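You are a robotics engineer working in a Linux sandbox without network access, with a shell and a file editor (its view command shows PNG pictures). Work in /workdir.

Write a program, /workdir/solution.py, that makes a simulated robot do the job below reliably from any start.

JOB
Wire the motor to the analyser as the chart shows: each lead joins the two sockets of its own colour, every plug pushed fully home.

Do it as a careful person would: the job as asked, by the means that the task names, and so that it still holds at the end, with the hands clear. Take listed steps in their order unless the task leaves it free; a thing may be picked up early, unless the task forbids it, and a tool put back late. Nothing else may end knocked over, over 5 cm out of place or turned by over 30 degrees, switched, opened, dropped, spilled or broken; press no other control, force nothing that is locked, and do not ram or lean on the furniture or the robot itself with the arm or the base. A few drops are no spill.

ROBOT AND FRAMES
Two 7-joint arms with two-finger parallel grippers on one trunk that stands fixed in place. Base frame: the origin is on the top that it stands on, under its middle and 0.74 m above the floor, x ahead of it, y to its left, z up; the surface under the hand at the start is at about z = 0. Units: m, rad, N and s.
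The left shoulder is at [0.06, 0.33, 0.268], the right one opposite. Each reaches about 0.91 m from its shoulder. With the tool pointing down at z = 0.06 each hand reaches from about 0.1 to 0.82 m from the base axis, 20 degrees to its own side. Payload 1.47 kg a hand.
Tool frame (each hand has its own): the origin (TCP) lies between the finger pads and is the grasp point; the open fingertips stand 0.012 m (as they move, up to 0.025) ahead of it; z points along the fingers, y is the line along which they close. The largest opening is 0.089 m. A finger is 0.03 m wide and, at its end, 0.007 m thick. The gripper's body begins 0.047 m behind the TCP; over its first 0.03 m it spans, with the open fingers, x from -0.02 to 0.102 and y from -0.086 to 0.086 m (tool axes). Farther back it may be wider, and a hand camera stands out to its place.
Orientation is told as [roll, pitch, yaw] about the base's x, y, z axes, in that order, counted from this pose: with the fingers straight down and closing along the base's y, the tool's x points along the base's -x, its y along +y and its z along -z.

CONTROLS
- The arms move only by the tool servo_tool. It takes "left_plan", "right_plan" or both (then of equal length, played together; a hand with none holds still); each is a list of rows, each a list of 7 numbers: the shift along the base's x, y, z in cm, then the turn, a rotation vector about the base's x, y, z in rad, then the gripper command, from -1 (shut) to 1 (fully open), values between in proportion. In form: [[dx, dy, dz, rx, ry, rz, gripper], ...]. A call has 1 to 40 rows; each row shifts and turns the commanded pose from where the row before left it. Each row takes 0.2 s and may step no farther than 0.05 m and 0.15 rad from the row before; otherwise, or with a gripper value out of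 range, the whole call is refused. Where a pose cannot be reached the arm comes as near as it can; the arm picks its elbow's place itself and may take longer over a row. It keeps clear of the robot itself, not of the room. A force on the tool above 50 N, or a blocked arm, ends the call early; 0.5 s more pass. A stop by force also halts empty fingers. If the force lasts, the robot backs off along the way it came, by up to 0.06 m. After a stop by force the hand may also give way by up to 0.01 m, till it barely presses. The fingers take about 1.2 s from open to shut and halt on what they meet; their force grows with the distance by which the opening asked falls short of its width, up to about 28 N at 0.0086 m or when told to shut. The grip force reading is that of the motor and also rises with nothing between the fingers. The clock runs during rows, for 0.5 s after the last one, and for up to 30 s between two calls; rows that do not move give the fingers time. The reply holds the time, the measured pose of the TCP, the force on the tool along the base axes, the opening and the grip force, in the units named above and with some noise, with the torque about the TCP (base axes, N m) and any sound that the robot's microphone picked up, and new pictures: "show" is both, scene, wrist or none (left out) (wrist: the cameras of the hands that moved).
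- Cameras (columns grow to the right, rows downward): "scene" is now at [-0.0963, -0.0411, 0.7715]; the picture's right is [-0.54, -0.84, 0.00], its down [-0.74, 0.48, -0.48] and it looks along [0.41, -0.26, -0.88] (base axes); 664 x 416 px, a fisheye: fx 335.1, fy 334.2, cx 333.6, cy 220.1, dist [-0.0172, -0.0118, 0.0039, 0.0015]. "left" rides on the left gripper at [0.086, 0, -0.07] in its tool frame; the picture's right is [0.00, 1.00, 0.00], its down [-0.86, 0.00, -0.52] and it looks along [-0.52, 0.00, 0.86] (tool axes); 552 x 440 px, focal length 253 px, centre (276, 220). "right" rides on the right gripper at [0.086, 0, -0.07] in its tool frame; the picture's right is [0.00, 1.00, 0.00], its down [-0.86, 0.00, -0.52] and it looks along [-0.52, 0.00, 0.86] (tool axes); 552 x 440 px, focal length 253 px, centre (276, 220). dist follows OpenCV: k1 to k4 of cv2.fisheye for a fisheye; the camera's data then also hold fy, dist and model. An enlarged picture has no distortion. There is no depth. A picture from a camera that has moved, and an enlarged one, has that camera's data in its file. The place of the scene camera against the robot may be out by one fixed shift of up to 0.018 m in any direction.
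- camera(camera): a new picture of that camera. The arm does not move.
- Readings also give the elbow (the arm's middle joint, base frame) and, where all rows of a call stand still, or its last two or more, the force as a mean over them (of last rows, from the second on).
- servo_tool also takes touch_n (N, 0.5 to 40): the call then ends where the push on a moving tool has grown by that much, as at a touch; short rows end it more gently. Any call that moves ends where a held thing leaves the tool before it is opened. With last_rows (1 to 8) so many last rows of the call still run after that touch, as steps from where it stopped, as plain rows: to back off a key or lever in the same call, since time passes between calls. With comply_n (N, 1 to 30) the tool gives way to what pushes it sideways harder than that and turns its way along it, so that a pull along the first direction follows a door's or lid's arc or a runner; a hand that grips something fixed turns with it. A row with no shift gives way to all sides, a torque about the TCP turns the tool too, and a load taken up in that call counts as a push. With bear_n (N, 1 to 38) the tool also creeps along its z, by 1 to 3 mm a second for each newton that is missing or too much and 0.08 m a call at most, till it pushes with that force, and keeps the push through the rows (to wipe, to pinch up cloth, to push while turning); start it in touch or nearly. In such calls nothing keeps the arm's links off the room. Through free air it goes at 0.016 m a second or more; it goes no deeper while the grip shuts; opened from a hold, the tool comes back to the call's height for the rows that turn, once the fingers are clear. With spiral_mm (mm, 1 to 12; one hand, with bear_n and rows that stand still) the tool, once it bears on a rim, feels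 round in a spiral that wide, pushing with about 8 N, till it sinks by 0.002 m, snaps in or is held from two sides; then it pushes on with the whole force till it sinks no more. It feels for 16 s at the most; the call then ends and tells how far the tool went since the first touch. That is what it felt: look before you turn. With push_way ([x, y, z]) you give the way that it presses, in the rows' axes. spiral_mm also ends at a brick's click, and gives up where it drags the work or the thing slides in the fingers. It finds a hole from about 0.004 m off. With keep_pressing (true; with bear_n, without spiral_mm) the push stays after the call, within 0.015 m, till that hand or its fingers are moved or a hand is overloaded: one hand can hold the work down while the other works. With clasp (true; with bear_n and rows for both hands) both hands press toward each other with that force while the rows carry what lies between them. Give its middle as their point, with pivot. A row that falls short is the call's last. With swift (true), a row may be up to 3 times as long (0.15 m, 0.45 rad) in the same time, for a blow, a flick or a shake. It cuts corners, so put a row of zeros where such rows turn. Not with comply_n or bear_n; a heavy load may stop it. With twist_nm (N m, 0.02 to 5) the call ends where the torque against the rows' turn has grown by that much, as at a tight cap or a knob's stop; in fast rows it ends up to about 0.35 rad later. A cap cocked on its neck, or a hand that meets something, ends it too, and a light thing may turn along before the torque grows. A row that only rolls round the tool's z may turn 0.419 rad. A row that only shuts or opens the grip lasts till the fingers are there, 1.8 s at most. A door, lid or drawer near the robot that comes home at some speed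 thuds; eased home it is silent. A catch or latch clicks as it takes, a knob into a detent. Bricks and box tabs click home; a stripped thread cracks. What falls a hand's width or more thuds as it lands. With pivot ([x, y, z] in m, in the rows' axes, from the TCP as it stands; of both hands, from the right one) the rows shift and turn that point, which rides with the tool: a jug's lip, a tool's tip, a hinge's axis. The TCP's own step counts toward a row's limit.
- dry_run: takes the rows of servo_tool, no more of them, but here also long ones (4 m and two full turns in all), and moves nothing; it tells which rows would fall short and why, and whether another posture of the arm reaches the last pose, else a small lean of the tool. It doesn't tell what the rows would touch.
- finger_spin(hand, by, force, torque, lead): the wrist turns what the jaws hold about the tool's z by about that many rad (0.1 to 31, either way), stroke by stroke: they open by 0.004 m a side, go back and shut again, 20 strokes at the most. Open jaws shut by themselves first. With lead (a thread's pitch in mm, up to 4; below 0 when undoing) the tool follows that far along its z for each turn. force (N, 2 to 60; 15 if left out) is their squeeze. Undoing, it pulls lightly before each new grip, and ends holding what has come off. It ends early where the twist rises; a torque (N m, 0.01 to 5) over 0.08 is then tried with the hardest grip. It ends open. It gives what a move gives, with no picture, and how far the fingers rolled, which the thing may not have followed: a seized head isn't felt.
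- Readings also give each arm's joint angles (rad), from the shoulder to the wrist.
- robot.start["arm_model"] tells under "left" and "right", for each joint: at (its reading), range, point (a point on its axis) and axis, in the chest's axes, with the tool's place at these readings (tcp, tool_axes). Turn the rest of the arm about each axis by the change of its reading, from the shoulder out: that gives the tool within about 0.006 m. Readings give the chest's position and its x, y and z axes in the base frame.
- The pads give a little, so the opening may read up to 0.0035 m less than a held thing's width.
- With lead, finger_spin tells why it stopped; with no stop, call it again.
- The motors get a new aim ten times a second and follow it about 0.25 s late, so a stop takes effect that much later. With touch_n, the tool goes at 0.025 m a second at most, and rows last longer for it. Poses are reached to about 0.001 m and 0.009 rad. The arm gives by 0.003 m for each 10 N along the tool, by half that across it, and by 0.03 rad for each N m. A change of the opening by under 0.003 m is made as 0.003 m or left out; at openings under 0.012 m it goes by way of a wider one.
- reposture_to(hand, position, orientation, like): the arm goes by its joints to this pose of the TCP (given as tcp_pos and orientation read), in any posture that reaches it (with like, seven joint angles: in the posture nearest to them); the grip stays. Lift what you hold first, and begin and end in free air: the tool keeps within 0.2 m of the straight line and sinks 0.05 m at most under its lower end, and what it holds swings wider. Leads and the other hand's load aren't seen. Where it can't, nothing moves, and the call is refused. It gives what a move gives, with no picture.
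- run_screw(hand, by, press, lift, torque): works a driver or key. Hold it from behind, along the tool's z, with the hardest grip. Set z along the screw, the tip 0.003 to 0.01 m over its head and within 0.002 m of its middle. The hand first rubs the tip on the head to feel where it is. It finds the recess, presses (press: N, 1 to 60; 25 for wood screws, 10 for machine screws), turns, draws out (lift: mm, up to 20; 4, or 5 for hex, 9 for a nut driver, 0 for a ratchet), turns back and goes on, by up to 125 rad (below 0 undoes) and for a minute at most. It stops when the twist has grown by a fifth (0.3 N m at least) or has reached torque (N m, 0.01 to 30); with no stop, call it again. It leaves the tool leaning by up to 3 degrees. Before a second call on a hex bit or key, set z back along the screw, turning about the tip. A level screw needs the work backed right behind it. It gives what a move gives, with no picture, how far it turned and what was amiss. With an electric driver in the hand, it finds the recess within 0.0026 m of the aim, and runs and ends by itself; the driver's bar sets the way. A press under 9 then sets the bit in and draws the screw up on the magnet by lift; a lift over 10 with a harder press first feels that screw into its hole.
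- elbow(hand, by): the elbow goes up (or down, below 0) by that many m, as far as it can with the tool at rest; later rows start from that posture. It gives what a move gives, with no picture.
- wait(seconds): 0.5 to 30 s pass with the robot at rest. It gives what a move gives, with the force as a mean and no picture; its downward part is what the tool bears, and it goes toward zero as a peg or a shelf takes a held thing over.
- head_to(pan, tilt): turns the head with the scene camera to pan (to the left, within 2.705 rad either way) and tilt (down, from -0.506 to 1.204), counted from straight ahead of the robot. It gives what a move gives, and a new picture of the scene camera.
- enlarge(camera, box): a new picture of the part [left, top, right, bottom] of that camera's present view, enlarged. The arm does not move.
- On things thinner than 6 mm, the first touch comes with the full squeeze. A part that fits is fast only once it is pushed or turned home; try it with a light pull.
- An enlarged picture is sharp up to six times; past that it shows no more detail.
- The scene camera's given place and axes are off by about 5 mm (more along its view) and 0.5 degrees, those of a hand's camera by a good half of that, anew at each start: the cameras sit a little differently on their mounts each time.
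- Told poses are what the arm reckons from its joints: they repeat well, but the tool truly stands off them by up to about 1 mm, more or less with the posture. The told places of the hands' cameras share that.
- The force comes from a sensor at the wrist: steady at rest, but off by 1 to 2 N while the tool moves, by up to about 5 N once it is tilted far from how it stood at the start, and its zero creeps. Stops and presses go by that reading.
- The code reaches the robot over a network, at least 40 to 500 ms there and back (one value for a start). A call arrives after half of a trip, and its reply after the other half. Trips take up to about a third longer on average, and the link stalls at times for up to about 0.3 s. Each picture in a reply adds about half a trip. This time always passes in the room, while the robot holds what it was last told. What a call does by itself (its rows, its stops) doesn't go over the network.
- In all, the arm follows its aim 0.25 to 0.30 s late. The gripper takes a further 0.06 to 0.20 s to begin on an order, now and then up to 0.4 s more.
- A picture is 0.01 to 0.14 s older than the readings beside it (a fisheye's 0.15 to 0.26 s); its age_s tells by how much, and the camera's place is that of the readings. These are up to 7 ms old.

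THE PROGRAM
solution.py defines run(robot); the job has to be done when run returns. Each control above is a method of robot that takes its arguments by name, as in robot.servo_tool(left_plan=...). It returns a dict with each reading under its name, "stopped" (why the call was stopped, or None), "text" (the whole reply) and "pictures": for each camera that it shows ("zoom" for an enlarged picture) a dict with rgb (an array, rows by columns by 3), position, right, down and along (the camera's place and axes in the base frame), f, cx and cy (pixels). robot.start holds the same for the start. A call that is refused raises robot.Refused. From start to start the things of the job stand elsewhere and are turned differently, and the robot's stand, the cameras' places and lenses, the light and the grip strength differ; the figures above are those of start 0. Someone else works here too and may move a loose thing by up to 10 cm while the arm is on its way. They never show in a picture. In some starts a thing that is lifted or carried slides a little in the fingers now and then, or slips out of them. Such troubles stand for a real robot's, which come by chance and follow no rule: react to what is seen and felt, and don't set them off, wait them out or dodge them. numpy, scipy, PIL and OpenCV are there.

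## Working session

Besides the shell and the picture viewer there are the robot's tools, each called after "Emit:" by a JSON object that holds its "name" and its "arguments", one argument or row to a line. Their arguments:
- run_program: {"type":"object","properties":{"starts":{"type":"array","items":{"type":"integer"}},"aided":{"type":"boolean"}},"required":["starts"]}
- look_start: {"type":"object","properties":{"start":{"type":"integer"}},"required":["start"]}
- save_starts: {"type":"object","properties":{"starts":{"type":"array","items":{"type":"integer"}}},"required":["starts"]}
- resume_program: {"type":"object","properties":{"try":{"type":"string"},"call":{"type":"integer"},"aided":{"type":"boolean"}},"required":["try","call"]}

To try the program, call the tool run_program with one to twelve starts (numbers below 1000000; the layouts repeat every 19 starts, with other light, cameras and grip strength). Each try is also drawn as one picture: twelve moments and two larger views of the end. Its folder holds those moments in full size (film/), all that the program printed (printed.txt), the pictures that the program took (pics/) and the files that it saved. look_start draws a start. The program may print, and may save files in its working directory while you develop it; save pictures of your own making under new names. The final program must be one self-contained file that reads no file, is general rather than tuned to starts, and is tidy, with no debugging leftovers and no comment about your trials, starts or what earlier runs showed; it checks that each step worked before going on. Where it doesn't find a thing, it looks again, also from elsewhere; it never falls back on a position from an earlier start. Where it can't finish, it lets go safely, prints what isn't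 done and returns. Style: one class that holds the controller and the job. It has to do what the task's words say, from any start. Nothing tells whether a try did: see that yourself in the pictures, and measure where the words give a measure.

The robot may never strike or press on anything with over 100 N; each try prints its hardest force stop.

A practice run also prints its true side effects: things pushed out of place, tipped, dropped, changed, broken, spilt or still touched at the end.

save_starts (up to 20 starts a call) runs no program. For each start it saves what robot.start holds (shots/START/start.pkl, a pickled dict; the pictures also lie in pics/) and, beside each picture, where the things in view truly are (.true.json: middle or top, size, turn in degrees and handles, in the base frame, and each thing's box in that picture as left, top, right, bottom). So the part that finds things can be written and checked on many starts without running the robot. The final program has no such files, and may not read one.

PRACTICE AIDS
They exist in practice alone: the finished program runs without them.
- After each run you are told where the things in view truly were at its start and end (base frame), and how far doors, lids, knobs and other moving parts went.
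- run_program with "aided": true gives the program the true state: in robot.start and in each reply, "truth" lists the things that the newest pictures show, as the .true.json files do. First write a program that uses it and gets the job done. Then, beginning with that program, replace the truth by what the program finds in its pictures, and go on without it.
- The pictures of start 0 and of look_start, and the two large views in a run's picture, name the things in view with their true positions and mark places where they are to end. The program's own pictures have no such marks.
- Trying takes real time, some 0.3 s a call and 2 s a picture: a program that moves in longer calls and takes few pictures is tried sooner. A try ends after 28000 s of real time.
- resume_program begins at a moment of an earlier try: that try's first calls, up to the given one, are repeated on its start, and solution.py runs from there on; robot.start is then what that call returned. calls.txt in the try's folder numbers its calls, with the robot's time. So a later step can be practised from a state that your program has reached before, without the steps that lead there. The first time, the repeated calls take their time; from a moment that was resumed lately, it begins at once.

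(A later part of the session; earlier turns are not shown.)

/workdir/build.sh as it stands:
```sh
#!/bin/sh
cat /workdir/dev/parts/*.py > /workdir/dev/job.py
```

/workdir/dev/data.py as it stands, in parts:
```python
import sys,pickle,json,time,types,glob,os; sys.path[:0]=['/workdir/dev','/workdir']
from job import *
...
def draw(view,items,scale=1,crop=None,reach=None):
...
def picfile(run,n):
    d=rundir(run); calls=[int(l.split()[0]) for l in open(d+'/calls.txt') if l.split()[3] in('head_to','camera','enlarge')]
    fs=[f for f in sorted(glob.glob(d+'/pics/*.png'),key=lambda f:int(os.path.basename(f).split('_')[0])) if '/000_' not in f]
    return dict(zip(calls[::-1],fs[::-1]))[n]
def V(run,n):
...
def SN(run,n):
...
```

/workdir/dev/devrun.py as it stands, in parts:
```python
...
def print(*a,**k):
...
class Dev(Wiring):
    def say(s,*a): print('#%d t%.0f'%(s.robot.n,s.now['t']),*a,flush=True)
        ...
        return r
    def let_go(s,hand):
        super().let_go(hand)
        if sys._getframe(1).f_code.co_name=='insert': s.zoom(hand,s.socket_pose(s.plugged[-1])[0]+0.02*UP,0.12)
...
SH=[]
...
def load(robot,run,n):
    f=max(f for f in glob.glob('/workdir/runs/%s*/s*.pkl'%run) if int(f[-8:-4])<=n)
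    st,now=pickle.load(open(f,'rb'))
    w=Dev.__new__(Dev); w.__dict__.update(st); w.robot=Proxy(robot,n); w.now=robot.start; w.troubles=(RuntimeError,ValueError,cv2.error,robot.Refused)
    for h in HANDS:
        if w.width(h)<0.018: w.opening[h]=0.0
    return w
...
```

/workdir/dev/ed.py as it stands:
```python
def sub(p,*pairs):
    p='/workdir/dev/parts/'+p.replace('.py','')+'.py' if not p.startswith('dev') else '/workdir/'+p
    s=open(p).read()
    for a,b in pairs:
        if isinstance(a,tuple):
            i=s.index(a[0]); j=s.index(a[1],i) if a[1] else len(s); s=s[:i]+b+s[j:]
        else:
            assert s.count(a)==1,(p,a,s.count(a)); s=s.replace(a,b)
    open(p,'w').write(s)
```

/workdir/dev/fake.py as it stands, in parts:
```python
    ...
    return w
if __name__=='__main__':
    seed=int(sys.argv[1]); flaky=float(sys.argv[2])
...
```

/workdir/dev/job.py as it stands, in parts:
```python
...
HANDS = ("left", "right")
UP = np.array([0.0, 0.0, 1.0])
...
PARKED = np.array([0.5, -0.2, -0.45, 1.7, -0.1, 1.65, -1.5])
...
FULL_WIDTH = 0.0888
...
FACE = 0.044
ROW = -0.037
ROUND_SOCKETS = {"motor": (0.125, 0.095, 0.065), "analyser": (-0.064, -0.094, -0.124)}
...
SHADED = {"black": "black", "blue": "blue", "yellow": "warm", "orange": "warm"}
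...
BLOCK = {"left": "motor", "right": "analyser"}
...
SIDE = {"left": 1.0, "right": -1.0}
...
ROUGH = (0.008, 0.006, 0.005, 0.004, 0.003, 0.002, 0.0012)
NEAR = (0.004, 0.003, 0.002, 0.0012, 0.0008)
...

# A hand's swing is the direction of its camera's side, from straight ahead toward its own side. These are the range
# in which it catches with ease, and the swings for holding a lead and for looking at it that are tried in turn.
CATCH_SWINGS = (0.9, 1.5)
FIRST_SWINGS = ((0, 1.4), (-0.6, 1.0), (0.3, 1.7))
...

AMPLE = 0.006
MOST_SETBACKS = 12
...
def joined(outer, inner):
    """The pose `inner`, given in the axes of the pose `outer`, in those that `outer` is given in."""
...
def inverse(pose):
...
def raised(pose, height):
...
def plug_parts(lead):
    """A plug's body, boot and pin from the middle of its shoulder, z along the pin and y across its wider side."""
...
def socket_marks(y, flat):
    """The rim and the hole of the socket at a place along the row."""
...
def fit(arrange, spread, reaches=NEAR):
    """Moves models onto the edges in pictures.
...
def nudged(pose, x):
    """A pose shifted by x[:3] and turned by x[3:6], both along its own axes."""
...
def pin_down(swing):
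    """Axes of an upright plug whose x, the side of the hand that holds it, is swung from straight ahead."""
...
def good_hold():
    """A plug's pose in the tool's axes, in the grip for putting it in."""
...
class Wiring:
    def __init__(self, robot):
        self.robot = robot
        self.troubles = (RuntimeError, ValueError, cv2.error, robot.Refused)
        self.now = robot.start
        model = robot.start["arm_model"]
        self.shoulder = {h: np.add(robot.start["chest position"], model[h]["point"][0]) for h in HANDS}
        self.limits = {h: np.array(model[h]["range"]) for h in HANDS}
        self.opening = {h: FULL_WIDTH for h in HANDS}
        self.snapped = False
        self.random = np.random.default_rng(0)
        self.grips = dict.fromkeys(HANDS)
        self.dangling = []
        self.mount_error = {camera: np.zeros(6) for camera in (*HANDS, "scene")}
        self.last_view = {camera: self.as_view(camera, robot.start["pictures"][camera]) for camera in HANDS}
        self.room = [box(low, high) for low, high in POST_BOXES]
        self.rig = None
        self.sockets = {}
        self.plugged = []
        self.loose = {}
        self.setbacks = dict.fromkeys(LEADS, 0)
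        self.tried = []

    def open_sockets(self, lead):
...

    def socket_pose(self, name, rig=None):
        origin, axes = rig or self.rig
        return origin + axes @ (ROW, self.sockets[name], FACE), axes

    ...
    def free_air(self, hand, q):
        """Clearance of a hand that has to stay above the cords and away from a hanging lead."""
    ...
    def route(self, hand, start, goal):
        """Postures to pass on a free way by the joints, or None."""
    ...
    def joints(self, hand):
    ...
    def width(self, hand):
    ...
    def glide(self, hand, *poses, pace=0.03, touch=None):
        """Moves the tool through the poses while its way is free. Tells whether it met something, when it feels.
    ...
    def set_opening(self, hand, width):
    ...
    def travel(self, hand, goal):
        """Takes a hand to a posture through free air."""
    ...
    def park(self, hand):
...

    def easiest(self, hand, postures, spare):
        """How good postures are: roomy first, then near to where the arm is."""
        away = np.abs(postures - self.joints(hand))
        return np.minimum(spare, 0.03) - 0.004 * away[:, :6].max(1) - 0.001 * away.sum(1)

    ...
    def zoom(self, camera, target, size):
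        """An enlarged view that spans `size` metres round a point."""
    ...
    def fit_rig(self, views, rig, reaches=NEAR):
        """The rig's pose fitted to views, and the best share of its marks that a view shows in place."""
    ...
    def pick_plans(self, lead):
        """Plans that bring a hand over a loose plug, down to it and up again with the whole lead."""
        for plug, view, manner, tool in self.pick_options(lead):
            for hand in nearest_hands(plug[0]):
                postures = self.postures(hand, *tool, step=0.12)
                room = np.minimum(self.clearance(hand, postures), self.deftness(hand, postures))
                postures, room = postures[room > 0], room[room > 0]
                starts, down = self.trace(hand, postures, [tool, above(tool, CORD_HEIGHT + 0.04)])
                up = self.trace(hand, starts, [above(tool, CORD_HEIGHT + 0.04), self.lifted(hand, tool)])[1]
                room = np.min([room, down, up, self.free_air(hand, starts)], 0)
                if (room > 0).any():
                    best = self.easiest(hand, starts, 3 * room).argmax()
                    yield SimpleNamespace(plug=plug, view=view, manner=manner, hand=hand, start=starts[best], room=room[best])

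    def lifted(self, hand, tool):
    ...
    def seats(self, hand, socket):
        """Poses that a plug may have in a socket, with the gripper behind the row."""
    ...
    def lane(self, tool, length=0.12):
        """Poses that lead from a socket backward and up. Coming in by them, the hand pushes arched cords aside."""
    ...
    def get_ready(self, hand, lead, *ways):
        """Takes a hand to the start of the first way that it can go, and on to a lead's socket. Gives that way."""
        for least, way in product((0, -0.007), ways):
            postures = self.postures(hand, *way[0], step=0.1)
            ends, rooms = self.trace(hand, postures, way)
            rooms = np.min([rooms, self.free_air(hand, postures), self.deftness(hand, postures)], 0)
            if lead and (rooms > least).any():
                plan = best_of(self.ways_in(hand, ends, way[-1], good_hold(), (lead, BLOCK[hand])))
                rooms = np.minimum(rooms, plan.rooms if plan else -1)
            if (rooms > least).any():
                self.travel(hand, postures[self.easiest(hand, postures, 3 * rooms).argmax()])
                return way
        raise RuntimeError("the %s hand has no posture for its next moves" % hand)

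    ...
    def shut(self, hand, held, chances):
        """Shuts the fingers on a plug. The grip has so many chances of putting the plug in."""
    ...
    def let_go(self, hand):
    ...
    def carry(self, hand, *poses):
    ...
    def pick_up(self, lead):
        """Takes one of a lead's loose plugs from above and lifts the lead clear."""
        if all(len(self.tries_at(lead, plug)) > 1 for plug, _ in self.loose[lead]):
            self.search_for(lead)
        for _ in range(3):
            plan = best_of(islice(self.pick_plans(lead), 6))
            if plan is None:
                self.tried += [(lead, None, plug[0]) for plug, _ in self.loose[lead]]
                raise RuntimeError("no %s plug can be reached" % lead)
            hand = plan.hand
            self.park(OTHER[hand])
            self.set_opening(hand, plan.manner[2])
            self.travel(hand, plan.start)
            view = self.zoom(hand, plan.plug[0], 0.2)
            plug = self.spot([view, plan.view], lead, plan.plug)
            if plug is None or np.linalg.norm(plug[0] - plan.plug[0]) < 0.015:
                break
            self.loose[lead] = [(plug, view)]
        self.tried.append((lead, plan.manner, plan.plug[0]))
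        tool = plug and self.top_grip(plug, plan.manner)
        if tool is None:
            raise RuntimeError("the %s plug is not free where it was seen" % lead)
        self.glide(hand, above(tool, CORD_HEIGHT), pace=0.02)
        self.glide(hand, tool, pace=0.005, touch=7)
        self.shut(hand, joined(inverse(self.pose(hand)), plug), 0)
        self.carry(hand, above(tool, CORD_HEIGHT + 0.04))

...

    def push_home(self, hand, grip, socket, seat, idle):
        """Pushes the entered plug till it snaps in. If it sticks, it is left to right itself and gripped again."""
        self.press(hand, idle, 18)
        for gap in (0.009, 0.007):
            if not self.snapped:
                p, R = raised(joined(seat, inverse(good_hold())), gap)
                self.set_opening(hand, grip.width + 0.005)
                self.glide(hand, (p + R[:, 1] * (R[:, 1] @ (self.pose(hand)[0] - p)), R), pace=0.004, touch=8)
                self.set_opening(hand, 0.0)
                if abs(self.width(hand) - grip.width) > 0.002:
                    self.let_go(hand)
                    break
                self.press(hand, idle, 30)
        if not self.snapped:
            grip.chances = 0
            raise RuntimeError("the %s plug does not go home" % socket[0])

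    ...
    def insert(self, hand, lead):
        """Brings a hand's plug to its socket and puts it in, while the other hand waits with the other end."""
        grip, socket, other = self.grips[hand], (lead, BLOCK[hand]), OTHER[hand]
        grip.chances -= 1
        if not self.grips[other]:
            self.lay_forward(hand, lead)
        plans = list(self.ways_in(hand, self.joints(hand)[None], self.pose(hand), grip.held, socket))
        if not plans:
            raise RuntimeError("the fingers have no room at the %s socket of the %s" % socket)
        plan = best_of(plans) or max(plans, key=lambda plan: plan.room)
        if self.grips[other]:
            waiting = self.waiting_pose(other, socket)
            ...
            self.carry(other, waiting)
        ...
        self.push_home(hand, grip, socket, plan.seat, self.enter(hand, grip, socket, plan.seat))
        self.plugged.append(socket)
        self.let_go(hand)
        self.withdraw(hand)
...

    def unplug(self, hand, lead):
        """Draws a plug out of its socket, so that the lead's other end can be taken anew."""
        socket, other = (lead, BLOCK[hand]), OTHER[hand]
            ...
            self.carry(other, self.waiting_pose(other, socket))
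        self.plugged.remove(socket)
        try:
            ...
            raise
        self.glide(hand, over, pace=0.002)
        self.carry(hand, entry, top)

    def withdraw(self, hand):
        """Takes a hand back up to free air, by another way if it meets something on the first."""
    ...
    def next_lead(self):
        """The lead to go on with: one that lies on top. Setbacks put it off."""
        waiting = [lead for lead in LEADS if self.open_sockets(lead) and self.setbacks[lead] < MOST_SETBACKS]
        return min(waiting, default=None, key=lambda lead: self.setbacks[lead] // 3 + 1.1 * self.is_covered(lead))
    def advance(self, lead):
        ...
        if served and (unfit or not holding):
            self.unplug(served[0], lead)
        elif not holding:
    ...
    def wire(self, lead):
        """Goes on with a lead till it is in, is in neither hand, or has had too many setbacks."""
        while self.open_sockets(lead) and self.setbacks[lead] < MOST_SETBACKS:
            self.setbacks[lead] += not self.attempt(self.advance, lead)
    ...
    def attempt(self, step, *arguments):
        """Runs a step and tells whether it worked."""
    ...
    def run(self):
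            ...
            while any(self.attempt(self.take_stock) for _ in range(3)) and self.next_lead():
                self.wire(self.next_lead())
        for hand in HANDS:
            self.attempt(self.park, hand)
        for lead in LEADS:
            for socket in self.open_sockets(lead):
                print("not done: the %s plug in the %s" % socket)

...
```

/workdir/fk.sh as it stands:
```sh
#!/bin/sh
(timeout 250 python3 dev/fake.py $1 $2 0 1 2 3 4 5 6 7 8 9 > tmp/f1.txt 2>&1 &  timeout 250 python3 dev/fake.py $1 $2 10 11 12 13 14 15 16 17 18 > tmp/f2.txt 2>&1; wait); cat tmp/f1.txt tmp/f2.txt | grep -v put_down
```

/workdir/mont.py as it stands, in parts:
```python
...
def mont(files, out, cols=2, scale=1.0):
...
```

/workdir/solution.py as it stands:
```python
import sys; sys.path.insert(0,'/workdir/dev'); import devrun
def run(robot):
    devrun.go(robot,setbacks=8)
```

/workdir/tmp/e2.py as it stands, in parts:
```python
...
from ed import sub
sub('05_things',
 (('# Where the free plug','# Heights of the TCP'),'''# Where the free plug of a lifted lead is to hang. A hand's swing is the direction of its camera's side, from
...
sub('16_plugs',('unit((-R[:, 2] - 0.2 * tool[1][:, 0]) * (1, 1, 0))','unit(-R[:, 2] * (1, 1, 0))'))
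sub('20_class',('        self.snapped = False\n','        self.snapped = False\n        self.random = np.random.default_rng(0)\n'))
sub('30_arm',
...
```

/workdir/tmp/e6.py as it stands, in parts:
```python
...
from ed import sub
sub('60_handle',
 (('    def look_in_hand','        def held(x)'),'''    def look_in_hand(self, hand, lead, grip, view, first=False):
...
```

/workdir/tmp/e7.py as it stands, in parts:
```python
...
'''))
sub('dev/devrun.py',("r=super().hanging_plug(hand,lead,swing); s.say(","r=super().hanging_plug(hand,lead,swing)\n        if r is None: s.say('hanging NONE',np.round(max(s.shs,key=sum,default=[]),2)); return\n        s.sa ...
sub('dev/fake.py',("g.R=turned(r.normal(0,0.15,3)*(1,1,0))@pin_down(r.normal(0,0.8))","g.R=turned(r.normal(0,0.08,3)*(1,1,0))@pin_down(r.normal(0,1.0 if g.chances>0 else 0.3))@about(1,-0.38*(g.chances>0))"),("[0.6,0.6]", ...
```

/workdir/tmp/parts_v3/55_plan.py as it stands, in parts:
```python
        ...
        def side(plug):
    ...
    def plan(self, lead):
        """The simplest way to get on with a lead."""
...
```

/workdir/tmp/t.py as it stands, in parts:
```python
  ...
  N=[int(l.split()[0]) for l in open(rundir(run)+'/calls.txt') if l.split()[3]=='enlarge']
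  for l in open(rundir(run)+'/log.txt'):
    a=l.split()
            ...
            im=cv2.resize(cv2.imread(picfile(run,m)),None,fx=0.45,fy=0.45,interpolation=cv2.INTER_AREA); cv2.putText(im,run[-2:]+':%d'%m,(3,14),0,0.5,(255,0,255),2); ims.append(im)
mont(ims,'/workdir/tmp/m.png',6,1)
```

```bash
cd /workdir; cat > homes.py <<'E'
import sys,re; sys.path.insert(0,'/workdir/dev')
from data import *
def cases(pat):
  for d in sorted(glob.glob('runs/'+pat+'*')):
    run=d.split('/')[1]
    N=[int(l.split()[0]) for l in open(d+'/calls.txt') if l.split()[3]=='enlarge']
    for l in open(d+'/log.txt'):
        a=l.split()
        if len(a)>3 and a[2]=='IN':
            n=int(a[0][1:]); k=N.index(n); sock=tuple(re.findall(r"'(\w+)'",l)[:2])
            yield run,N[k:k+3],sock,SN(run,n)
def height(w,view,socket,rig,lifts=(0,0.003,0.006)):
    lead=socket[0]; p,R=w.socket_pose(socket,rig)
    seat=p,R@pin_down(0)
    parts=[(c,SHADED[lead]) for c,_ in plug_parts(lead)[:2]]
    out=[]
    for lift in lifts:
        x,(sh,)=fit(lambda x:[(view,parts,nudged(raised(seat,lift),x))],[0.0003,0.001,0.003,0.02,0.005,0.02 if lead=='black' else 0.3],NEAR[1:])
        out.append((sh,(lift-x[2])*1000,parts,nudged(raised(seat,lift),x)))
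    return out
if __name__=='__main__':
  ims=[]
  for run,N,sock,w in cases(sys.argv[1]):
    s=''
    for n in N[2:]:
        v=V(run,n); rig,sh=w.fit_rig([v],w.rig); H=height(w,v,sock,rig); s+=' | rig %.2f %s '%(sh,((w.socket_pose(sock,rig)[0]-w.socket_pose(sock)[0])*1000).round(1))+' '.join('%.2f:%4.1f'%o[:2] for o in H)
        b=max(H,key=lambda o:o[0]); im=draw(v,[b[2:]],1.5,240,0.002); ims.append(im)
    print(run[-2:],N[1],sock[0][:3],sock[1][:3],s)
  mont(ims[:24],'/workdir/tmp/m.png',6,1)
E
python3 homes.py 055
```

```text
65 256 bla ana  | rig 0.48 [-1.3 -0.7  0.4] 0.74:-0.7 0.74:-0.6 0.39: 2.7
65 332 bla mot  | rig 0.69 [ 0.7 -3.3  0.9] 0.56: 0.4 0.56: 0.6 0.29: 4.4
65 532 yel ana  | rig 0.40 [-1.5  0.4  1.2] 0.70: 0.3 0.70: 0.4 0.70: 0.5
65 589 yel mot  | rig 0.45 [ 0.1 -3.5  0.1] 0.69: 0.5 0.70: 0.6 0.66: 0.7
65 742 blu mot  | rig 0.54 [-0.  -4.1 -0.5] 0.54: 0.2 0.55: 0.3 0.56: 0.4
65 811 blu ana  | rig 0.40 [-1.7 -0.7  0.5] 0.57:-0.9 0.57:-0.8 0.36: 2.2
65 950 ora ana  | rig 0.48 [-1.2  0.3  1.4] 0.68:-1.1 0.65:-0.7 0.62:-0.3
65 1018 ora mot  | rig 0.47 [ 0.8 -3.2  0.8] 0.58: 0.4 0.56: 0.8 0.53: 1.0
69 179 bla ana  | rig 0.48 [-1.9 -0.2  0.4] 0.64:-0.6 0.64:-0.5 0.34: 4.6
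69 237 bla mot  | rig 0.70 [-1.6 -1.9  0.9] 0.52:-0.4 0.50:-0.2 0.24: 4.9
69 390 yel mot  | rig 0.43 [-1.9 -2.2  0.6] 0.39:-0.3 0.36: 0.8 0.48: 1.1
69 447 yel ana  | rig 0.52 [-1.4  0.2  0.8] 0.72: 0.5 0.71: 0.6 0.70: 0.8
69 587 blu ana  | rig 0.52 [-1.7  0.3  0.5] 0.59:-1.2 0.60:-1.0 0.46: 2.4
69 640 blu mot  | rig 0.43 [-2.3 -2.1  0.2] 0.40: 0.5 0.40: 0.6 0.38: 0.8
69 782 ora mot  | rig 0.54 [-1.9 -2.1  0.7] 0.47:-1.1 0.51:-0.9 0.18: 4.3
69 841 ora ana  | rig 0.58 [-1.   0.6  0.8] 0.70:-0.2 0.70:-0.0 0.55: 1.6
71 146 bla ana  | rig 0.46 [-1.8  0.2  0.5] 0.71:-0.2 0.71:-0.2 0.37: 4.5
71 198 bla mot  | rig 0.78 [ 0.3 -2.9  0.6] 0.48:-1.2 0.48: 0.1 0.28: 3.3
71 343 yel ana  | rig 0.54 [-0.8  0.8  1.3] 0.65: 0.4 0.65: 0.5 0.66: 0.6
71 428 yel mot  | rig 0.49 [ 0.6 -3.4  0.4] 0.44: 0.2 0.49: 0.5 0.39: 5.4
71 580 blu ana  | rig 0.51 [-1.1  0.9  1. ] 0.44:-1.1 0.44:-1.0 0.20: 3.9
71 650 blu mot  | rig 0.45 [ 0.7 -3.6  0.3] 0.26:-1.3 0.25:-1.1 0.11: 4.6
72 156 yel ana  | rig 0.51 [-1.5  1.4  0.4] 0.55:-0.9 0.55:-0.7 0.34: 3.4
72 224 yel mot  | rig 0.79 [-0.7  1.6  0.8] 0.53: 0.9 0.53: 1.0 0.53: 1.2
72 403 blu ana  | rig 0.50 [-1.5  1.1  0. ] 0.59:-0.1 0.59: 0.0 0.59: 0.1
72 458 blu mot  | rig 0.82 [-0.5  1.4  0.4] 0.45: 0.5 0.45: 0.8 0.45: 1.0
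72 633 bla mot  | rig 0.67 [-0.7  2.   0.8] 0.53: 0.2 0.52: 0.4 0.27: 3.9
72 690 bla ana  | rig 0.52 [-2.   0.3  0.3] 0.61:-0.7 0.41: 2.8 0.38: 3.1
72 831 ora ana  | rig 0.58 [-1.   1.5  0.2] 0.61: 0.5 0.61: 0.6 0.61: 0.7
72 881 ora mot  | rig 0.62 [-0.7  1.8  1. ] 0.51:-0.4 0.51:-0.3 0.38: 2.0
```

View /workdir/tmp/m.png

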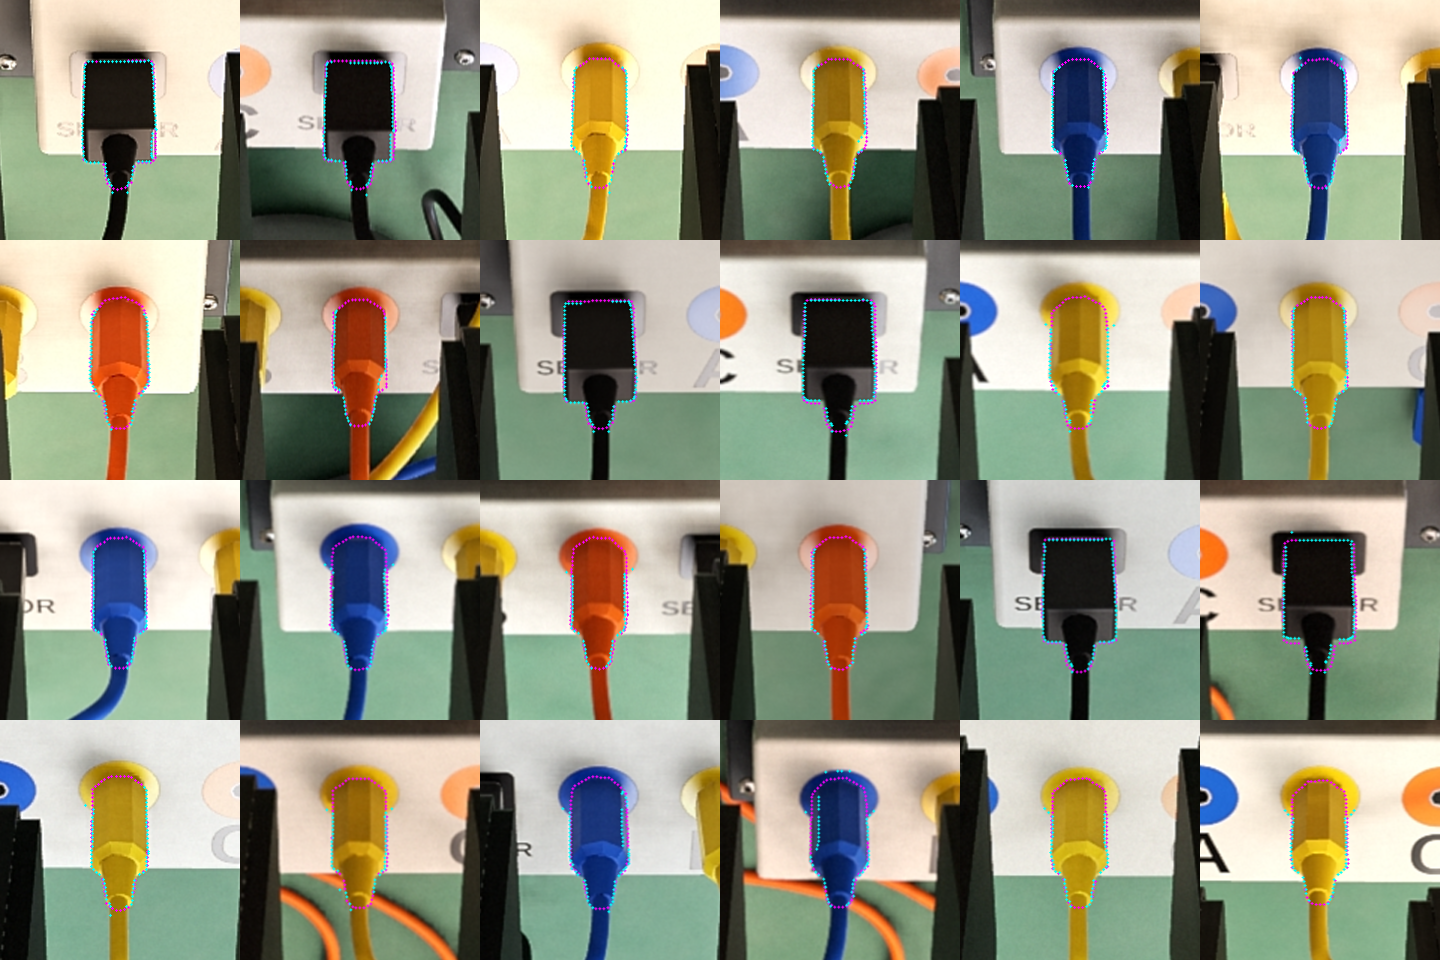

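```bash
cd /workdir; cat runs/*/log.txt | grep -o "heard[^]]*" | sort | uniq -c; cat runs/*/log.txt | grep "stop:" | sed -E 's/ *#[0-9]+ //; s/[0-9.]+/N/g' | sort | uniq -c; cat runs/04[5-9]*/log.txt runs/05*/log.txt | grep FAIL | sed -E "s/^#[0-9]+ t[0-9]+ //; s/\[.*//; s/(black|blue|yellow|orange)/X/" | sort | uniq -c | sort -rn
```

```text
     16 heard: pop'
    202 heard: snap'
      3 heard: thud'
      1 heard: thud, thud'
      1 stop: stopped (right hand): the held thing left the tool; the commanded pose is now the measured one
      1 stop: stopped in row N (left hand): the arm was blocked (forearm on something outside); the commanded pose is now t
      1 stop: stopped in row N (left hand): the force on the tool passed its limit at N N (the readings are from after the 
      2 stop: stopped in row N (left hand): the held thing left the tool; the commanded pose is now the measured one
     16 FAIL Run no free way for the arm 
     15 FAIL Run the X socket of the analyser is not seen 
      8 FAIL Run the X socket of the motor is not seen 
      7 FAIL Run the fingers have not shut squarely on the hanging X plug 
      7 FAIL Run the X plug is caught askew 
      5 FAIL Run the X plug is not seen hanging at the catching place 
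      5 FAIL Run the X plug does not find its socket 
      3 FAIL Run the pin does not meet the rig's face 
      3 FAIL Run the arm's way is not free 
      3 FAIL Run the X plug does not go home 
      3 FAIL Ref it found no way there; nothing moved 
      2 FAIL Run the arm fell short 
      1 FAIL Val max() iterable argument is empty 
      1 FAIL Run stopped in row 1 (left hand): the held thing left the tool; the commanded pose is now the measured one 
```

```bash
cd /workdir; grep -l "held thing left" runs/*/log.txt; grep -l "thud" runs/*/log.txt; for f in $(grep -l "held thing left" runs/*/log.txt); do echo $f; grep -B3 -A6 "stop:.*held thing left" $f | cut -c1-170; done; grep -c "no free way" runs/04[5-9]*/log.txt runs/05*/log.txt | grep -v ":0"
```

```text
runs/041_start41/log.txt
runs/042_start41/log.txt
runs/050_start64/log.txt
runs/026_start38/log.txt
runs/042_start41/log.txt
runs/047_start57/log.txt
runs/050_start64/log.txt
runs/041_start41/log.txt
#701 t1385 == orange
#713 t1409 hanging [-19. -22.  35.] tilt24 to54 x70 [0.78 0.67 0.44] | err [-2.3  0.  -0.3] true yaw-66 tilt66
#723 t1431 hanging [-28.  -9.  35.] tilt24 to24 x28 [0.72 0.74 0.4 ] | err [-2.   0.4 -0.6] true yaw263 tilt66
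   #728 stop: stopped in row 2 (left hand): the held thing left the tool; the commanded pose is now the measured one
#728 t1441 FAIL Run the left hand has shut on nothing ['advance:1586', 'catch:1371', 'shut:1273']
#730 t1443 end 6 {'yellow': 0, 'black': 0, 'blue': 0, 'orange': 4}
runs/042_start41/log.txt
#773 t1495 FAIL Run the left hand or its lead is caught ['together:1295', 'carry:1285']
#777 t1501 HANDED left
#779 t1512 == orange
   #783 stop: stopped (right hand): the held thing left the tool; the commanded pose is now the measured one
   #783 ['heard: thud']
#783 t1518 FAIL Run stopped (right hand): the held thing left the tool; the commanded pose is now the measured one ['advance:1590', 'catch:1363', 'present:1342', 'get_rea
#786 t1522 == 
#789 t1523 stock yel0 bla0 blu0 ora1 0.3s
#792 t1526 == orange
#793 t1526 FAIL Run no orange plug can be reached ['advance:1588', 'pick_up:1305']
runs/050_start64/log.txt
#341 t769 close [-0. -0. -0.] [0.81] flat0.00 | err [-0.3 -1.4 -0.9] true yaw122 tilt69
#346 t778 CAUGHT left w0.0171 [-8.7 0.0 32.9] b26.7 | err [ 0.5 -0.2 -1.8] true yaw74 tilt83
#347 t781 == black
   #361 stop: stopped in row 1 (left hand): the held thing left the tool; the commanded pose is now the measured one
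   #361 ['heard: thud']
#361 t818   touch 10 [0.283  0.0509 0.1528] [ 0.2 -0.6 -0.3]
#361 t818 FAIL Run stopped in row 1 (left hand): the held thing left the tool; the commanded pose is now the measured one ['advance:1643', 'insert:1572', 'carry:1307', 'g
#365 t825 == black
#383 t876 hanging [-17.  -7.  -6.] tilt19 to-29 x149 [0.51 0.52 0.67] | err [ 0.3 -1.2 -0.6] true yaw149 tilt71
#384 t879 turning 0.00 -> 0.40
runs/050_start64/log.txt:3
runs/050_start68/log.txt:5
runs/055_start71/log.txt:8
```

```bash
cd /workdir; python3 fl.py 3 1.0 042_start41:788 042_start41:789 042_start41:790s 050_start64:362s; grep -E "FAIL" runs/050_start64/log.txt runs/050_start68/log.txt | cut -c1-190
```

```text
runs/050_start64/log.txt:#239 t522 FAIL Ref it found no way there; nothing moved ['advance:1639', 'catch:1410', 'present:1368', 'get_ready:1256', 'travel:852']
runs/050_start64/log.txt:#318 t715 FAIL Run no free way for the arm ['advance:1639', 'catch:1416', 'get_ready:1256', 'travel:841']
runs/050_start64/log.txt:#361 t818 FAIL Run stopped in row 1 (left hand): the held thing left the tool; the commanded pose is now the measured one ['advance:1643', 'insert:1572', 'carry:1307
runs/050_start64/log.txt:#395 t910 FAIL Run no free way for the arm ['advance:1639', 'catch:1416', 'get_ready:1256', 'travel:841']
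runs/050_start64/log.txt:#423 t980 FAIL Run no free way for the arm ['advance:1639', 'catch:1416', 'get_ready:1256', 'travel:841']
runs/050_start64/log.txt:#728 t1647 FAIL Run the arm's way is not free ['advance:1643', 'insert:1570', 'together:1319', 'carry:1307', 'glide:816']
runs/050_start64/log.txt:#732 t1651 FAIL Run the arm's way is not free ['advance:1643', 'insert:1570', 'together:1319', 'carry:1307', 'glide:816']
runs/050_start68/log.txt:#682 t1211 FAIL Run no free way for the arm ['advance:1637', 'pick_up:1333', 'travel:841']
runs/050_start68/log.txt:#691 t1216 FAIL Run no free way for the arm ['advance:1637', 'pick_up:1333', 'travel:841']
runs/050_start68/log.txt:#700 t1223 FAIL Run no free way for the arm ['advance:1637', 'pick_up:1333', 'travel:841']
runs/050_start68/log.txt:#709 t1229 FAIL Run no free way for the arm ['advance:1637', 'pick_up:1333', 'travel:841']
runs/050_start68/log.txt:#718 t1234 FAIL Run no free way for the arm ['advance:1637', 'pick_up:1333', 'travel:841']
runs/050_start68/log.txt:#818 t1470 FAIL Run the orange plug is not seen hanging at the catching place ['advance:1639', 'catch:1410', 'present:1375']
runs/050_start68/log.txt:#868 t1567 FAIL Run the arm's way is not free ['advance:1643', 'insert:1572', 'carry:1307', 'glide:816']
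```

View /workdir/tmp/m.png

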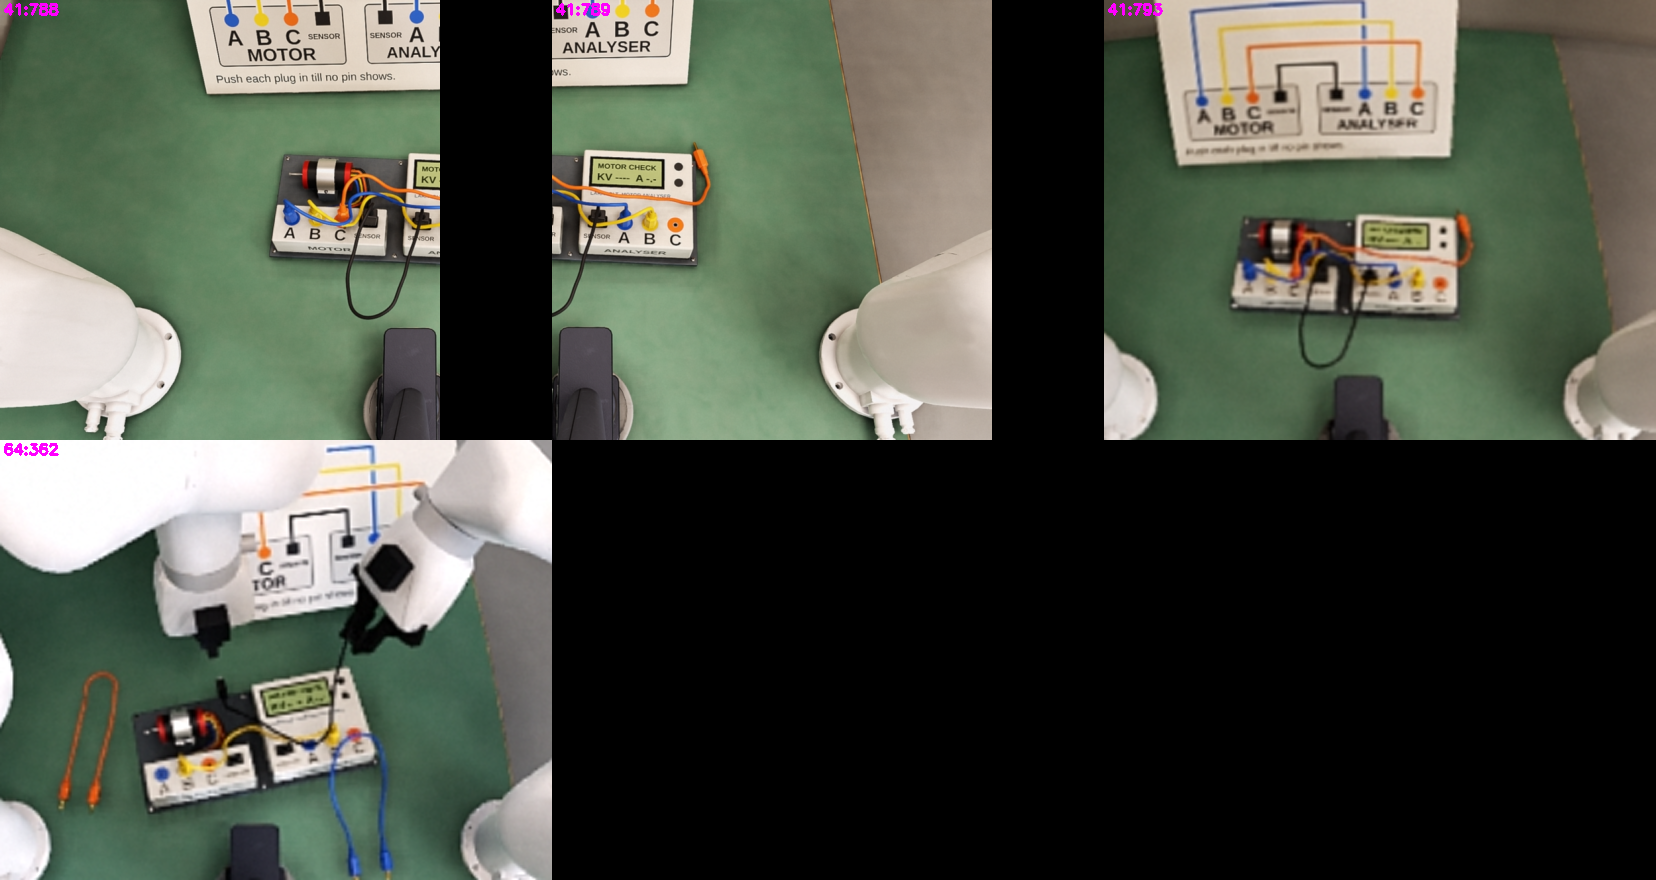

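```bash
cd /workdir; cat > tmp/e.py <<'E'
import sys; sys.path.insert(0,'/workdir/dev')
from ed import sub
sub('30_arm',(('    def easiest(',None),'''    def easiest(self, hand, postures, spare, least=0.0):
        """The number of the best posture that has room and a free way to it: roomy first, then near. Or None."""
        away = np.abs(postures - self.joints(hand))
        worth = np.minimum(3 * spare, 0.03) - 0.004 * away[:, :6].max(1) - 0.001 * away.sum(1)
        left = spare > least
        for _ in range(3):
            if left.any():
                best = np.where(left, worth, -np.inf).argmax()
                if self.route(hand, self.joints(hand), postures[best]):
                    return best
                left &= np.abs(postures - postures[best]).max(1) > 0.6
        return None

    def go_to(self, hand, p, R):
        postures = self.postures(hand, p, R)
        best = self.easiest(hand, postures, self.free_air(hand, postures) / 3)
        return best is not None and self.attempt(self.travel, hand, postures[best])
'''))
sub('55_plan',('''                if (room > 0).any():
                    best = self.easiest(hand, starts, 3 * room).argmax()
                    yield SimpleNamespace(plug=plug, view=view, manner=manner, hand=hand, start=starts[best], room=room[best])
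''','''                best = self.easiest(hand, starts, room)
                if best is not None:
                    homely = np.abs(starts[best] - PARKED)[:4].max() < 1.6
                    yield SimpleNamespace(plug=plug, view=view, manner=manner, hand=hand, start=starts[best],
                                          room=room[best] * (1 if homely else 0.2))
'''),
('''            if (rooms > least).any():
                self.travel(hand, postures[self.easiest(hand, postures, 3 * rooms).argmax()])
''','''            best = self.easiest(hand, postures, rooms, least)
            if best is not None:
                self.travel(hand, postures[best])
'''))
sub('58_lead',('''            self.set_opening(hand, plan.manner[2])
            self.travel(hand, plan.start)
''','''            self.set_opening(hand, plan.manner[2])
            self.tried.append((lead, plan.manner, plan.plug[0]))
            self.travel(hand, plan.start)
'''),('''        self.tried.append((lead, plan.manner, plan.plug[0]))
        tool = plug''','''        tool = plug'''),
('''            self.loose[lead] = [(plug, view)]
''','''            self.loose[lead] = [(plug, view)]
            self.tried.pop()
'''),('islice(self.pick_plans(lead), 6)','islice(self.pick_plans(lead), 10)'))
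sub('20_class',('self.plugged = []','self.plugged = {}'),
('''    def socket_pose(''','''    def undone(self, lead):
        """A lead's sockets that are open, or whose plug stands too high."""
        return [(lead, block) for block in ROUND_SOCKETS if self.plugged.get((lead, block), 1) > HOME]

    def socket_pose('''))
sub('00_head',('AMPLE = 0.006','''# A plug counts as home while the gap under it measures no more than this.
HOME = 0.0024

AMPLE = 0.006'''),
('''# A hand's swing is the direction of its camera's side, from straight ahead toward its own side. These are the range
# in which it catches with ease, and the swings for holding a lead and for looking at it that are tried in turn.
''','''# A hand's swing is the direction of its camera's side, from straight ahead toward its own side. These are the range
# in which it catches with ease, and the pairs of the holder's turn and the catcher's swing that are tried first.
'''))
sub('60_handle',('self.plugged.append(socket)','self.plugged[socket] = 0.0'),
(('        self.plugged.remove(socket)','        self.glide(hand, over, pace=0.002)'),'''        tool = raised(joined(self.seats(hand, socket)[0], inverse(good_hold())), self.plugged[socket] + 0.001)
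        over, entry, top = self.lane(tool)
        self.set_opening(hand, 0.026 if lead == "black" else 0.021)
        self.get_ready(hand, lead, [top])
        self.carry(hand, entry, over)
        self.glide(hand, tool, pace=0.003, touch=8)
        self.shut(hand, good_hold(), 2)
        del self.plugged[socket]
'''),
('"""Draws a plug out of its socket, so that the lead\'s other end can be taken anew."""','"""Draws a plug out of its socket, to put it in again or to take the lead\'s other end anew."""'),
('''    def withdraw(self, hand):''','''    def gap_under(self, view, rig, socket):
        """How high a plug is seen to stand over its socket: 0 if it is hidden, None if the socket is seen empty."""
        lead, (p, R) = socket[0], self.socket_pose(socket, rig)
        parts, found = [(corners, SHADED[lead]) for corners, _ in plug_parts(lead)[:2]], []
        for gap in (0, 0.003, 0.006, 0.009):
            x, (share,) = fit(lambda x: [(view, parts, nudged((p + gap * UP, R @ pin_down(0)), x))],
                              [0.0003, 0.001, 0.003, 0.02, 0.005, 0.02 if lead == "black" else 0.3], NEAR[1:])
            found.append((share - 10 * gap, gap - x[2]))
        share, gap = max(found)
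        if share > 0.25:
            return max(gap, 0.0)
        hole = socket_marks(self.sockets[socket], lead == "black")[1]
        _, (share,) = fit(lambda x: [(view, [hole], nudged(rig, np.r_[x, 0, 0, 0]))], [0.001] * 3, NEAR[2:])
        return None if share > 0.2 else 0.0

    def inspect(self, hand):
        """Looks at the plugs in a hand's block, and notes how high they stand or that they are gone."""
        origin, axes = self.rig
        middle = origin + axes @ (ROW, 0.078 * SIDE[hand], FACE)
        tools = [joined((middle, axes @ pin_down(SIDE[hand] * swing)), inverse(good_hold())) for swing in (0, 0.3, -0.3)]
        self.set_opening(hand, FULL_WIDTH)
        self.get_ready(hand, None, *([raised(self.lane(tool)[-1], 0.015)] for tool in tools))
        view = self.zoom(hand, middle + 0.015 * UP, 0.2)
        self.park(hand)
        rig, share = self.fit_rig([view], self.rig, ROUGH[2:])
        if share < 0.2:
            raise RuntimeError("the %s's sockets are not seen" % BLOCK[hand])
        gaps = {socket: self.gap_under(view, rig, socket) for socket in self.plugged if socket[1] == BLOCK[hand]}
        self.plugged = {socket: gap for socket, gap in {**self.plugged, **gaps}.items() if gap is not None}
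        for socket in gaps:
            self.setbacks[socket[0]] += socket in self.undone(socket[0])

    def withdraw(self, hand):'''))
sub('70_job',('if self.open_sockets(lead) and self.setbacks[lead] < MOST_SETBACKS]','if self.undone(lead) and self.setbacks[lead] < MOST_SETBACKS]'),
('while self.open_sockets(lead) and','while self.undone(lead) and'),
('''            self.unplug(served[0], lead)''','''            self.unplug(max(served, key=lambda hand: self.plugged[lead, BLOCK[hand]]), lead)'''),
('''                self.wire(self.next_lead())
''','''                self.wire(self.next_lead())
                for hand in HANDS:
                    self.attempt(self.inspect, hand)
'''),('for socket in self.open_sockets(lead):\n                print','for socket in self.undone(lead):\n                print'))
sub('dev/devrun.py',(('    def let_go(s,hand):','    def push_home('),'''    def gap_under(s,view,rig,socket):
        r=super().gap_under(view,rig,socket); s.gl.append('%s %s(%.2f)'%(socket[0][:3],r if r is None else '%.1f'%(r*1000),SH[-1][0])); return r
    def inspect(s,hand): s.gl=[]; super().inspect(hand); s.say('GAPS',hand,*s.gl)
'''),("    for h in HANDS:\n        if w.width(h)<0.018","    if isinstance(w.plugged,list): w.plugged=dict.fromkeys(w.plugged,0.0)\n    for h in HANDS:\n        if w.width(h)<0.018"))
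E
python3 tmp/e.py && ./build.sh; grep -n "plugged" dev/job.py dev/devrun.py | cut -c1-170; ./fk.sh 1 0
```

```text
dev/job.py:639:        self.plugged = []
dev/job.py:645:        return [(lead, block) for block in ROUND_SOCKETS if (lead, block) not in self.plugged]
dev/job.py:734:        return [box(*corners, *self.socket_pose(socket)) for socket in self.plugged for corners in STANDING_BOXES]
dev/job.py:1659:        self.plugged.append(socket)
dev/job.py:1669:        self.plugged.remove(socket)
dev/job.py:1679:            self.plugged += [socket] * (self.grips[hand] is None)
dev/job.py:1718:        served = [hand for hand in HANDS if (lead, BLOCK[hand]) in self.plugged]
dev/devrun.py:57:        if s.plugged:
dev/devrun.py:59:        if s.robot.n>=LIMIT[0] or len(s.plugged)>=LIMIT[1]: raise KeyboardInterrupt
dev/devrun.py:106:        if sys._getframe(1).f_code.co_name=='insert': s.zoom(hand,s.socket_pose(s.plugged[-1])[0]+0.02*UP,0.12)
dev/devrun.py:128:    w.say('end',len(w.plugged),w.setbacks)
0 in 8 calls 355 far 0.301 big 1.7 10s [10, 10, 10, 10]
1 in 8 calls 341 far 0.294 big 1.4 9s [10, 10, 10, 10]
2 in 8 calls 350 far 0.294 big 1.4 9s [10, 10, 10, 10]
3 in 8 calls 354 far 0.298 big 1.3 8s [10, 10, 10, 10]
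4 in 8 calls 344 far 0.296 big 2.3 8s [10, 10, 10, 10]
5 in 8 calls 332 far 0.294 big 2.1 8s [10, 10, 10, 10]
6 in 8 calls 391 far 0.296 big 1.5 9s [10, 10, 10, 10]
     1 bla:the black plug is caught ask[catch]
7 in 8 calls 352 far 0.296 big 1.8 9s [7, 10, 10, 7]
8 in 8 calls 338 far 0.295 big 1.7 9s [4, 10, 10, 4]
9 in 8 calls 330 far 0.294 big 1.9 8s [10, 10, 10, 10]
10 in 8 calls 347 far 0.294 big 1.5 9s [10, 10, 10, 10]
11 in 8 calls 349 far 0.303 big 1.5 10s [10, 10, 10, 7]
12 in 8 calls 369 far 0.295 big 1.7 9s [10, 10, 10, 10]
13 in 8 calls 365 far 0.301 big 2.2 8s [10, 10, 10, 10]
14 in 8 calls 371 far 0.307 big 1.6 9s [10, 10, 10, 10]
15 in 8 calls 337 far 0.297 big 1.7 8s [10, 10, 10, 10]
16 in 8 calls 348 far 0.307 big 1.7 8s [10, 10, 10, 10]
     1 bla:the arm fell short[together] r q6:-17@1.0
17 in 8 calls 341 far 0.298 big 2.0 7s [10, 10, 10, 10]
18 in 8 calls 335 far 0.306 big 1.9 8s [10, 10, 10, 10]Traceback (most recent call last):
  File "/workdir/tmp/e.py", line 53, in <module>
    sub('00_head',('AMPLE = 0.006','''# A plug counts as home while the gap under it measures no more than this.
    ~~~^^^^^^^^^^^^^^^^^^^^^^^^^^^^^^^^^^^^^^^^^^^^^^^^^^^^^^^^^^^^^^^^^^^^^^^^^^^^^^^^^^^^^^^^^^^^^^^^^^^^^^^^^
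    HOME = 0.0024
    ^^^^^^^^^^^^^
    ...<5 lines>...
    # in which it catches with ease, and the pairs of the holder's turn and the catcher's swing that are tried first.
    ^^^^^^^^^^^^^^^^^^^^^^^^^^^^^^^^^^^^^^^^^^^^^^^^^^^^^^^^^^^^^^^^^^^^^^^^^^^^^^^^^^^^^^^^^^^^^^^^^^^^^^^^^^^^^^^^^
    '''))
    ^^^^^
  File "/workdir/dev/ed.py", line 8, in sub
    assert s.count(a)==1,(p,a,s.count(a)); s=s.replace(a,b)
           ^^^^^^^^^^^^^
AssertionError: ('/workdir/dev/parts/00_head.py', 'AMPLE = 0.006', 0)
```

```bash
cd /workdir; python3 - <<'E'
s=open('tmp/e.py').read()
i=s.index("sub('00_head'")
open('tmp/e2.py','w').write("import sys; sys.path.insert(0,'/workdir/dev')\nfrom ed import sub\n"+s[i:].replace("sub('00_head'","sub('05_things'"))
E
python3 tmp/e2.py && ./build.sh; grep -n "plugged" dev/job.py dev/devrun.py | cut -c1-170; ./fk.sh 1 0.2
```

```text
dev/job.py:642:        self.plugged = {}
dev/job.py:648:        return [(lead, block) for block in ROUND_SOCKETS if (lead, block) not in self.plugged]
dev/job.py:652:        return [(lead, block) for block in ROUND_SOCKETS if self.plugged.get((lead, block), 1) > HOME]
dev/job.py:741:        return [box(*corners, *self.socket_pose(socket)) for socket in self.plugged for corners in STANDING_BOXES]
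dev/job.py:1675:        self.plugged[socket] = 0.0
dev/job.py:1685:        tool = raised(joined(self.seats(hand, socket)[0], inverse(good_hold())), self.plugged[socket] + 0.001)
dev/job.py:1692:        del self.plugged[socket]
dev/job.py:1723:        gaps = {socket: self.gap_under(view, rig, socket) for socket in self.plugged if socket[1] == BLOCK[hand]}
dev/job.py:1724:        self.plugged = {socket: gap for socket, gap in {**self.plugged, **gaps}.items() if gap is not None}
dev/job.py:1762:        served = [hand for hand in HANDS if (lead, BLOCK[hand]) in self.plugged]
dev/job.py:1764:            self.unplug(max(served, key=lambda hand: self.plugged[lead, BLOCK[hand]]), lead)
dev/devrun.py:57:        if s.plugged:
dev/devrun.py:59:        if s.robot.n>=LIMIT[0] or len(s.plugged)>=LIMIT[1]: raise KeyboardInterrupt
dev/devrun.py:125:    w.say('end',len(w.plugged),w.setbacks)
dev/devrun.py:130:    if isinstance(w.plugged,list): w.plugged=dict.fromkeys(w.plugged,0.0)
0 in 8 calls 434 far 0.301 big 1.7 11s [10, 10, 10, 10, 10]
1 in 8 calls 438 far 0.294 big 1.8 10s [10, 10, 10, 10, 0]
     1 bla:the black plug is caught ask[catch]
2 in 8 calls 470 far 0.303 big 1.0 11s [10, 10, 10, 10]
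3 in 8 calls 443 far 0.294 big 1.6 11s [10, 10, 10, 10, 10]
4 in 8 calls 493 far 0.297 big 1.3 11s [10, 10, 10, 10, 10]
5 in 8 calls 329 far 0.294 big 2.1 9s [10, 10, 10, 10]
6 in 8 calls 441 far 0.296 big 2.0 9s [10, 10, 10, 10]
7 in 8 calls 389 far 0.296 big 1.5 9s [7, 10, 10, 7]
8 in 8 calls 421 far 0.294 big 1.5 9s [4, 10, 10, 10, 4]
9 in 8 calls 856 far 0.297 big 1.8 17s [10, 10, 10, 10, 10, 10, 10]
10 in 8 calls 347 far 0.294 big 1.5 8s [10, 10, 10, 10]
11 in 8 calls 547 far 0.294 big 1.4 12s [10, 10, 10, 10, 10, 10, 7]
12 in 8 calls 409 far 0.299 big 1.1 10s [10, 10, 10, 10]
13 in 8 calls 544 far 0.301 big 2.2 13s [10, 10, 10, 10]
14 in 8 calls 425 far 0.305 big 1.3 10s [10, 10, 10, 10, 10]
15 in 8 calls 337 far 0.297 big 1.7 8s [10, 10, 10, 10]
16 in 8 calls 683 far 0.294 big 1.9 14s [10, 10, 10, 10, 10, 10, 10, 10]
17 in 8 calls 639 far 0.298 big 1.5 13s [10, 10, 10, 10, 10, 10]
18 in 8 calls 390 far 0.306 big 1.9 10s [10, 10, 10, 10]
```

```bash
cd /workdir; python3 - <<'E'
import sys; sys.path.insert(0,'/workdir/dev')
from ed import sub
sub('70_job',('''                for hand in HANDS:
                    self.attempt(self.inspect, hand)
''','''                for hand in HANDS:
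                    if any(block == BLOCK[hand] for _, block in self.plugged):
                        self.attempt(self.inspect, hand)
'''))
E
./build.sh; cp solution.py dev/stub.py; cp dev/job.py solution.py
```

```text
(no output)
```

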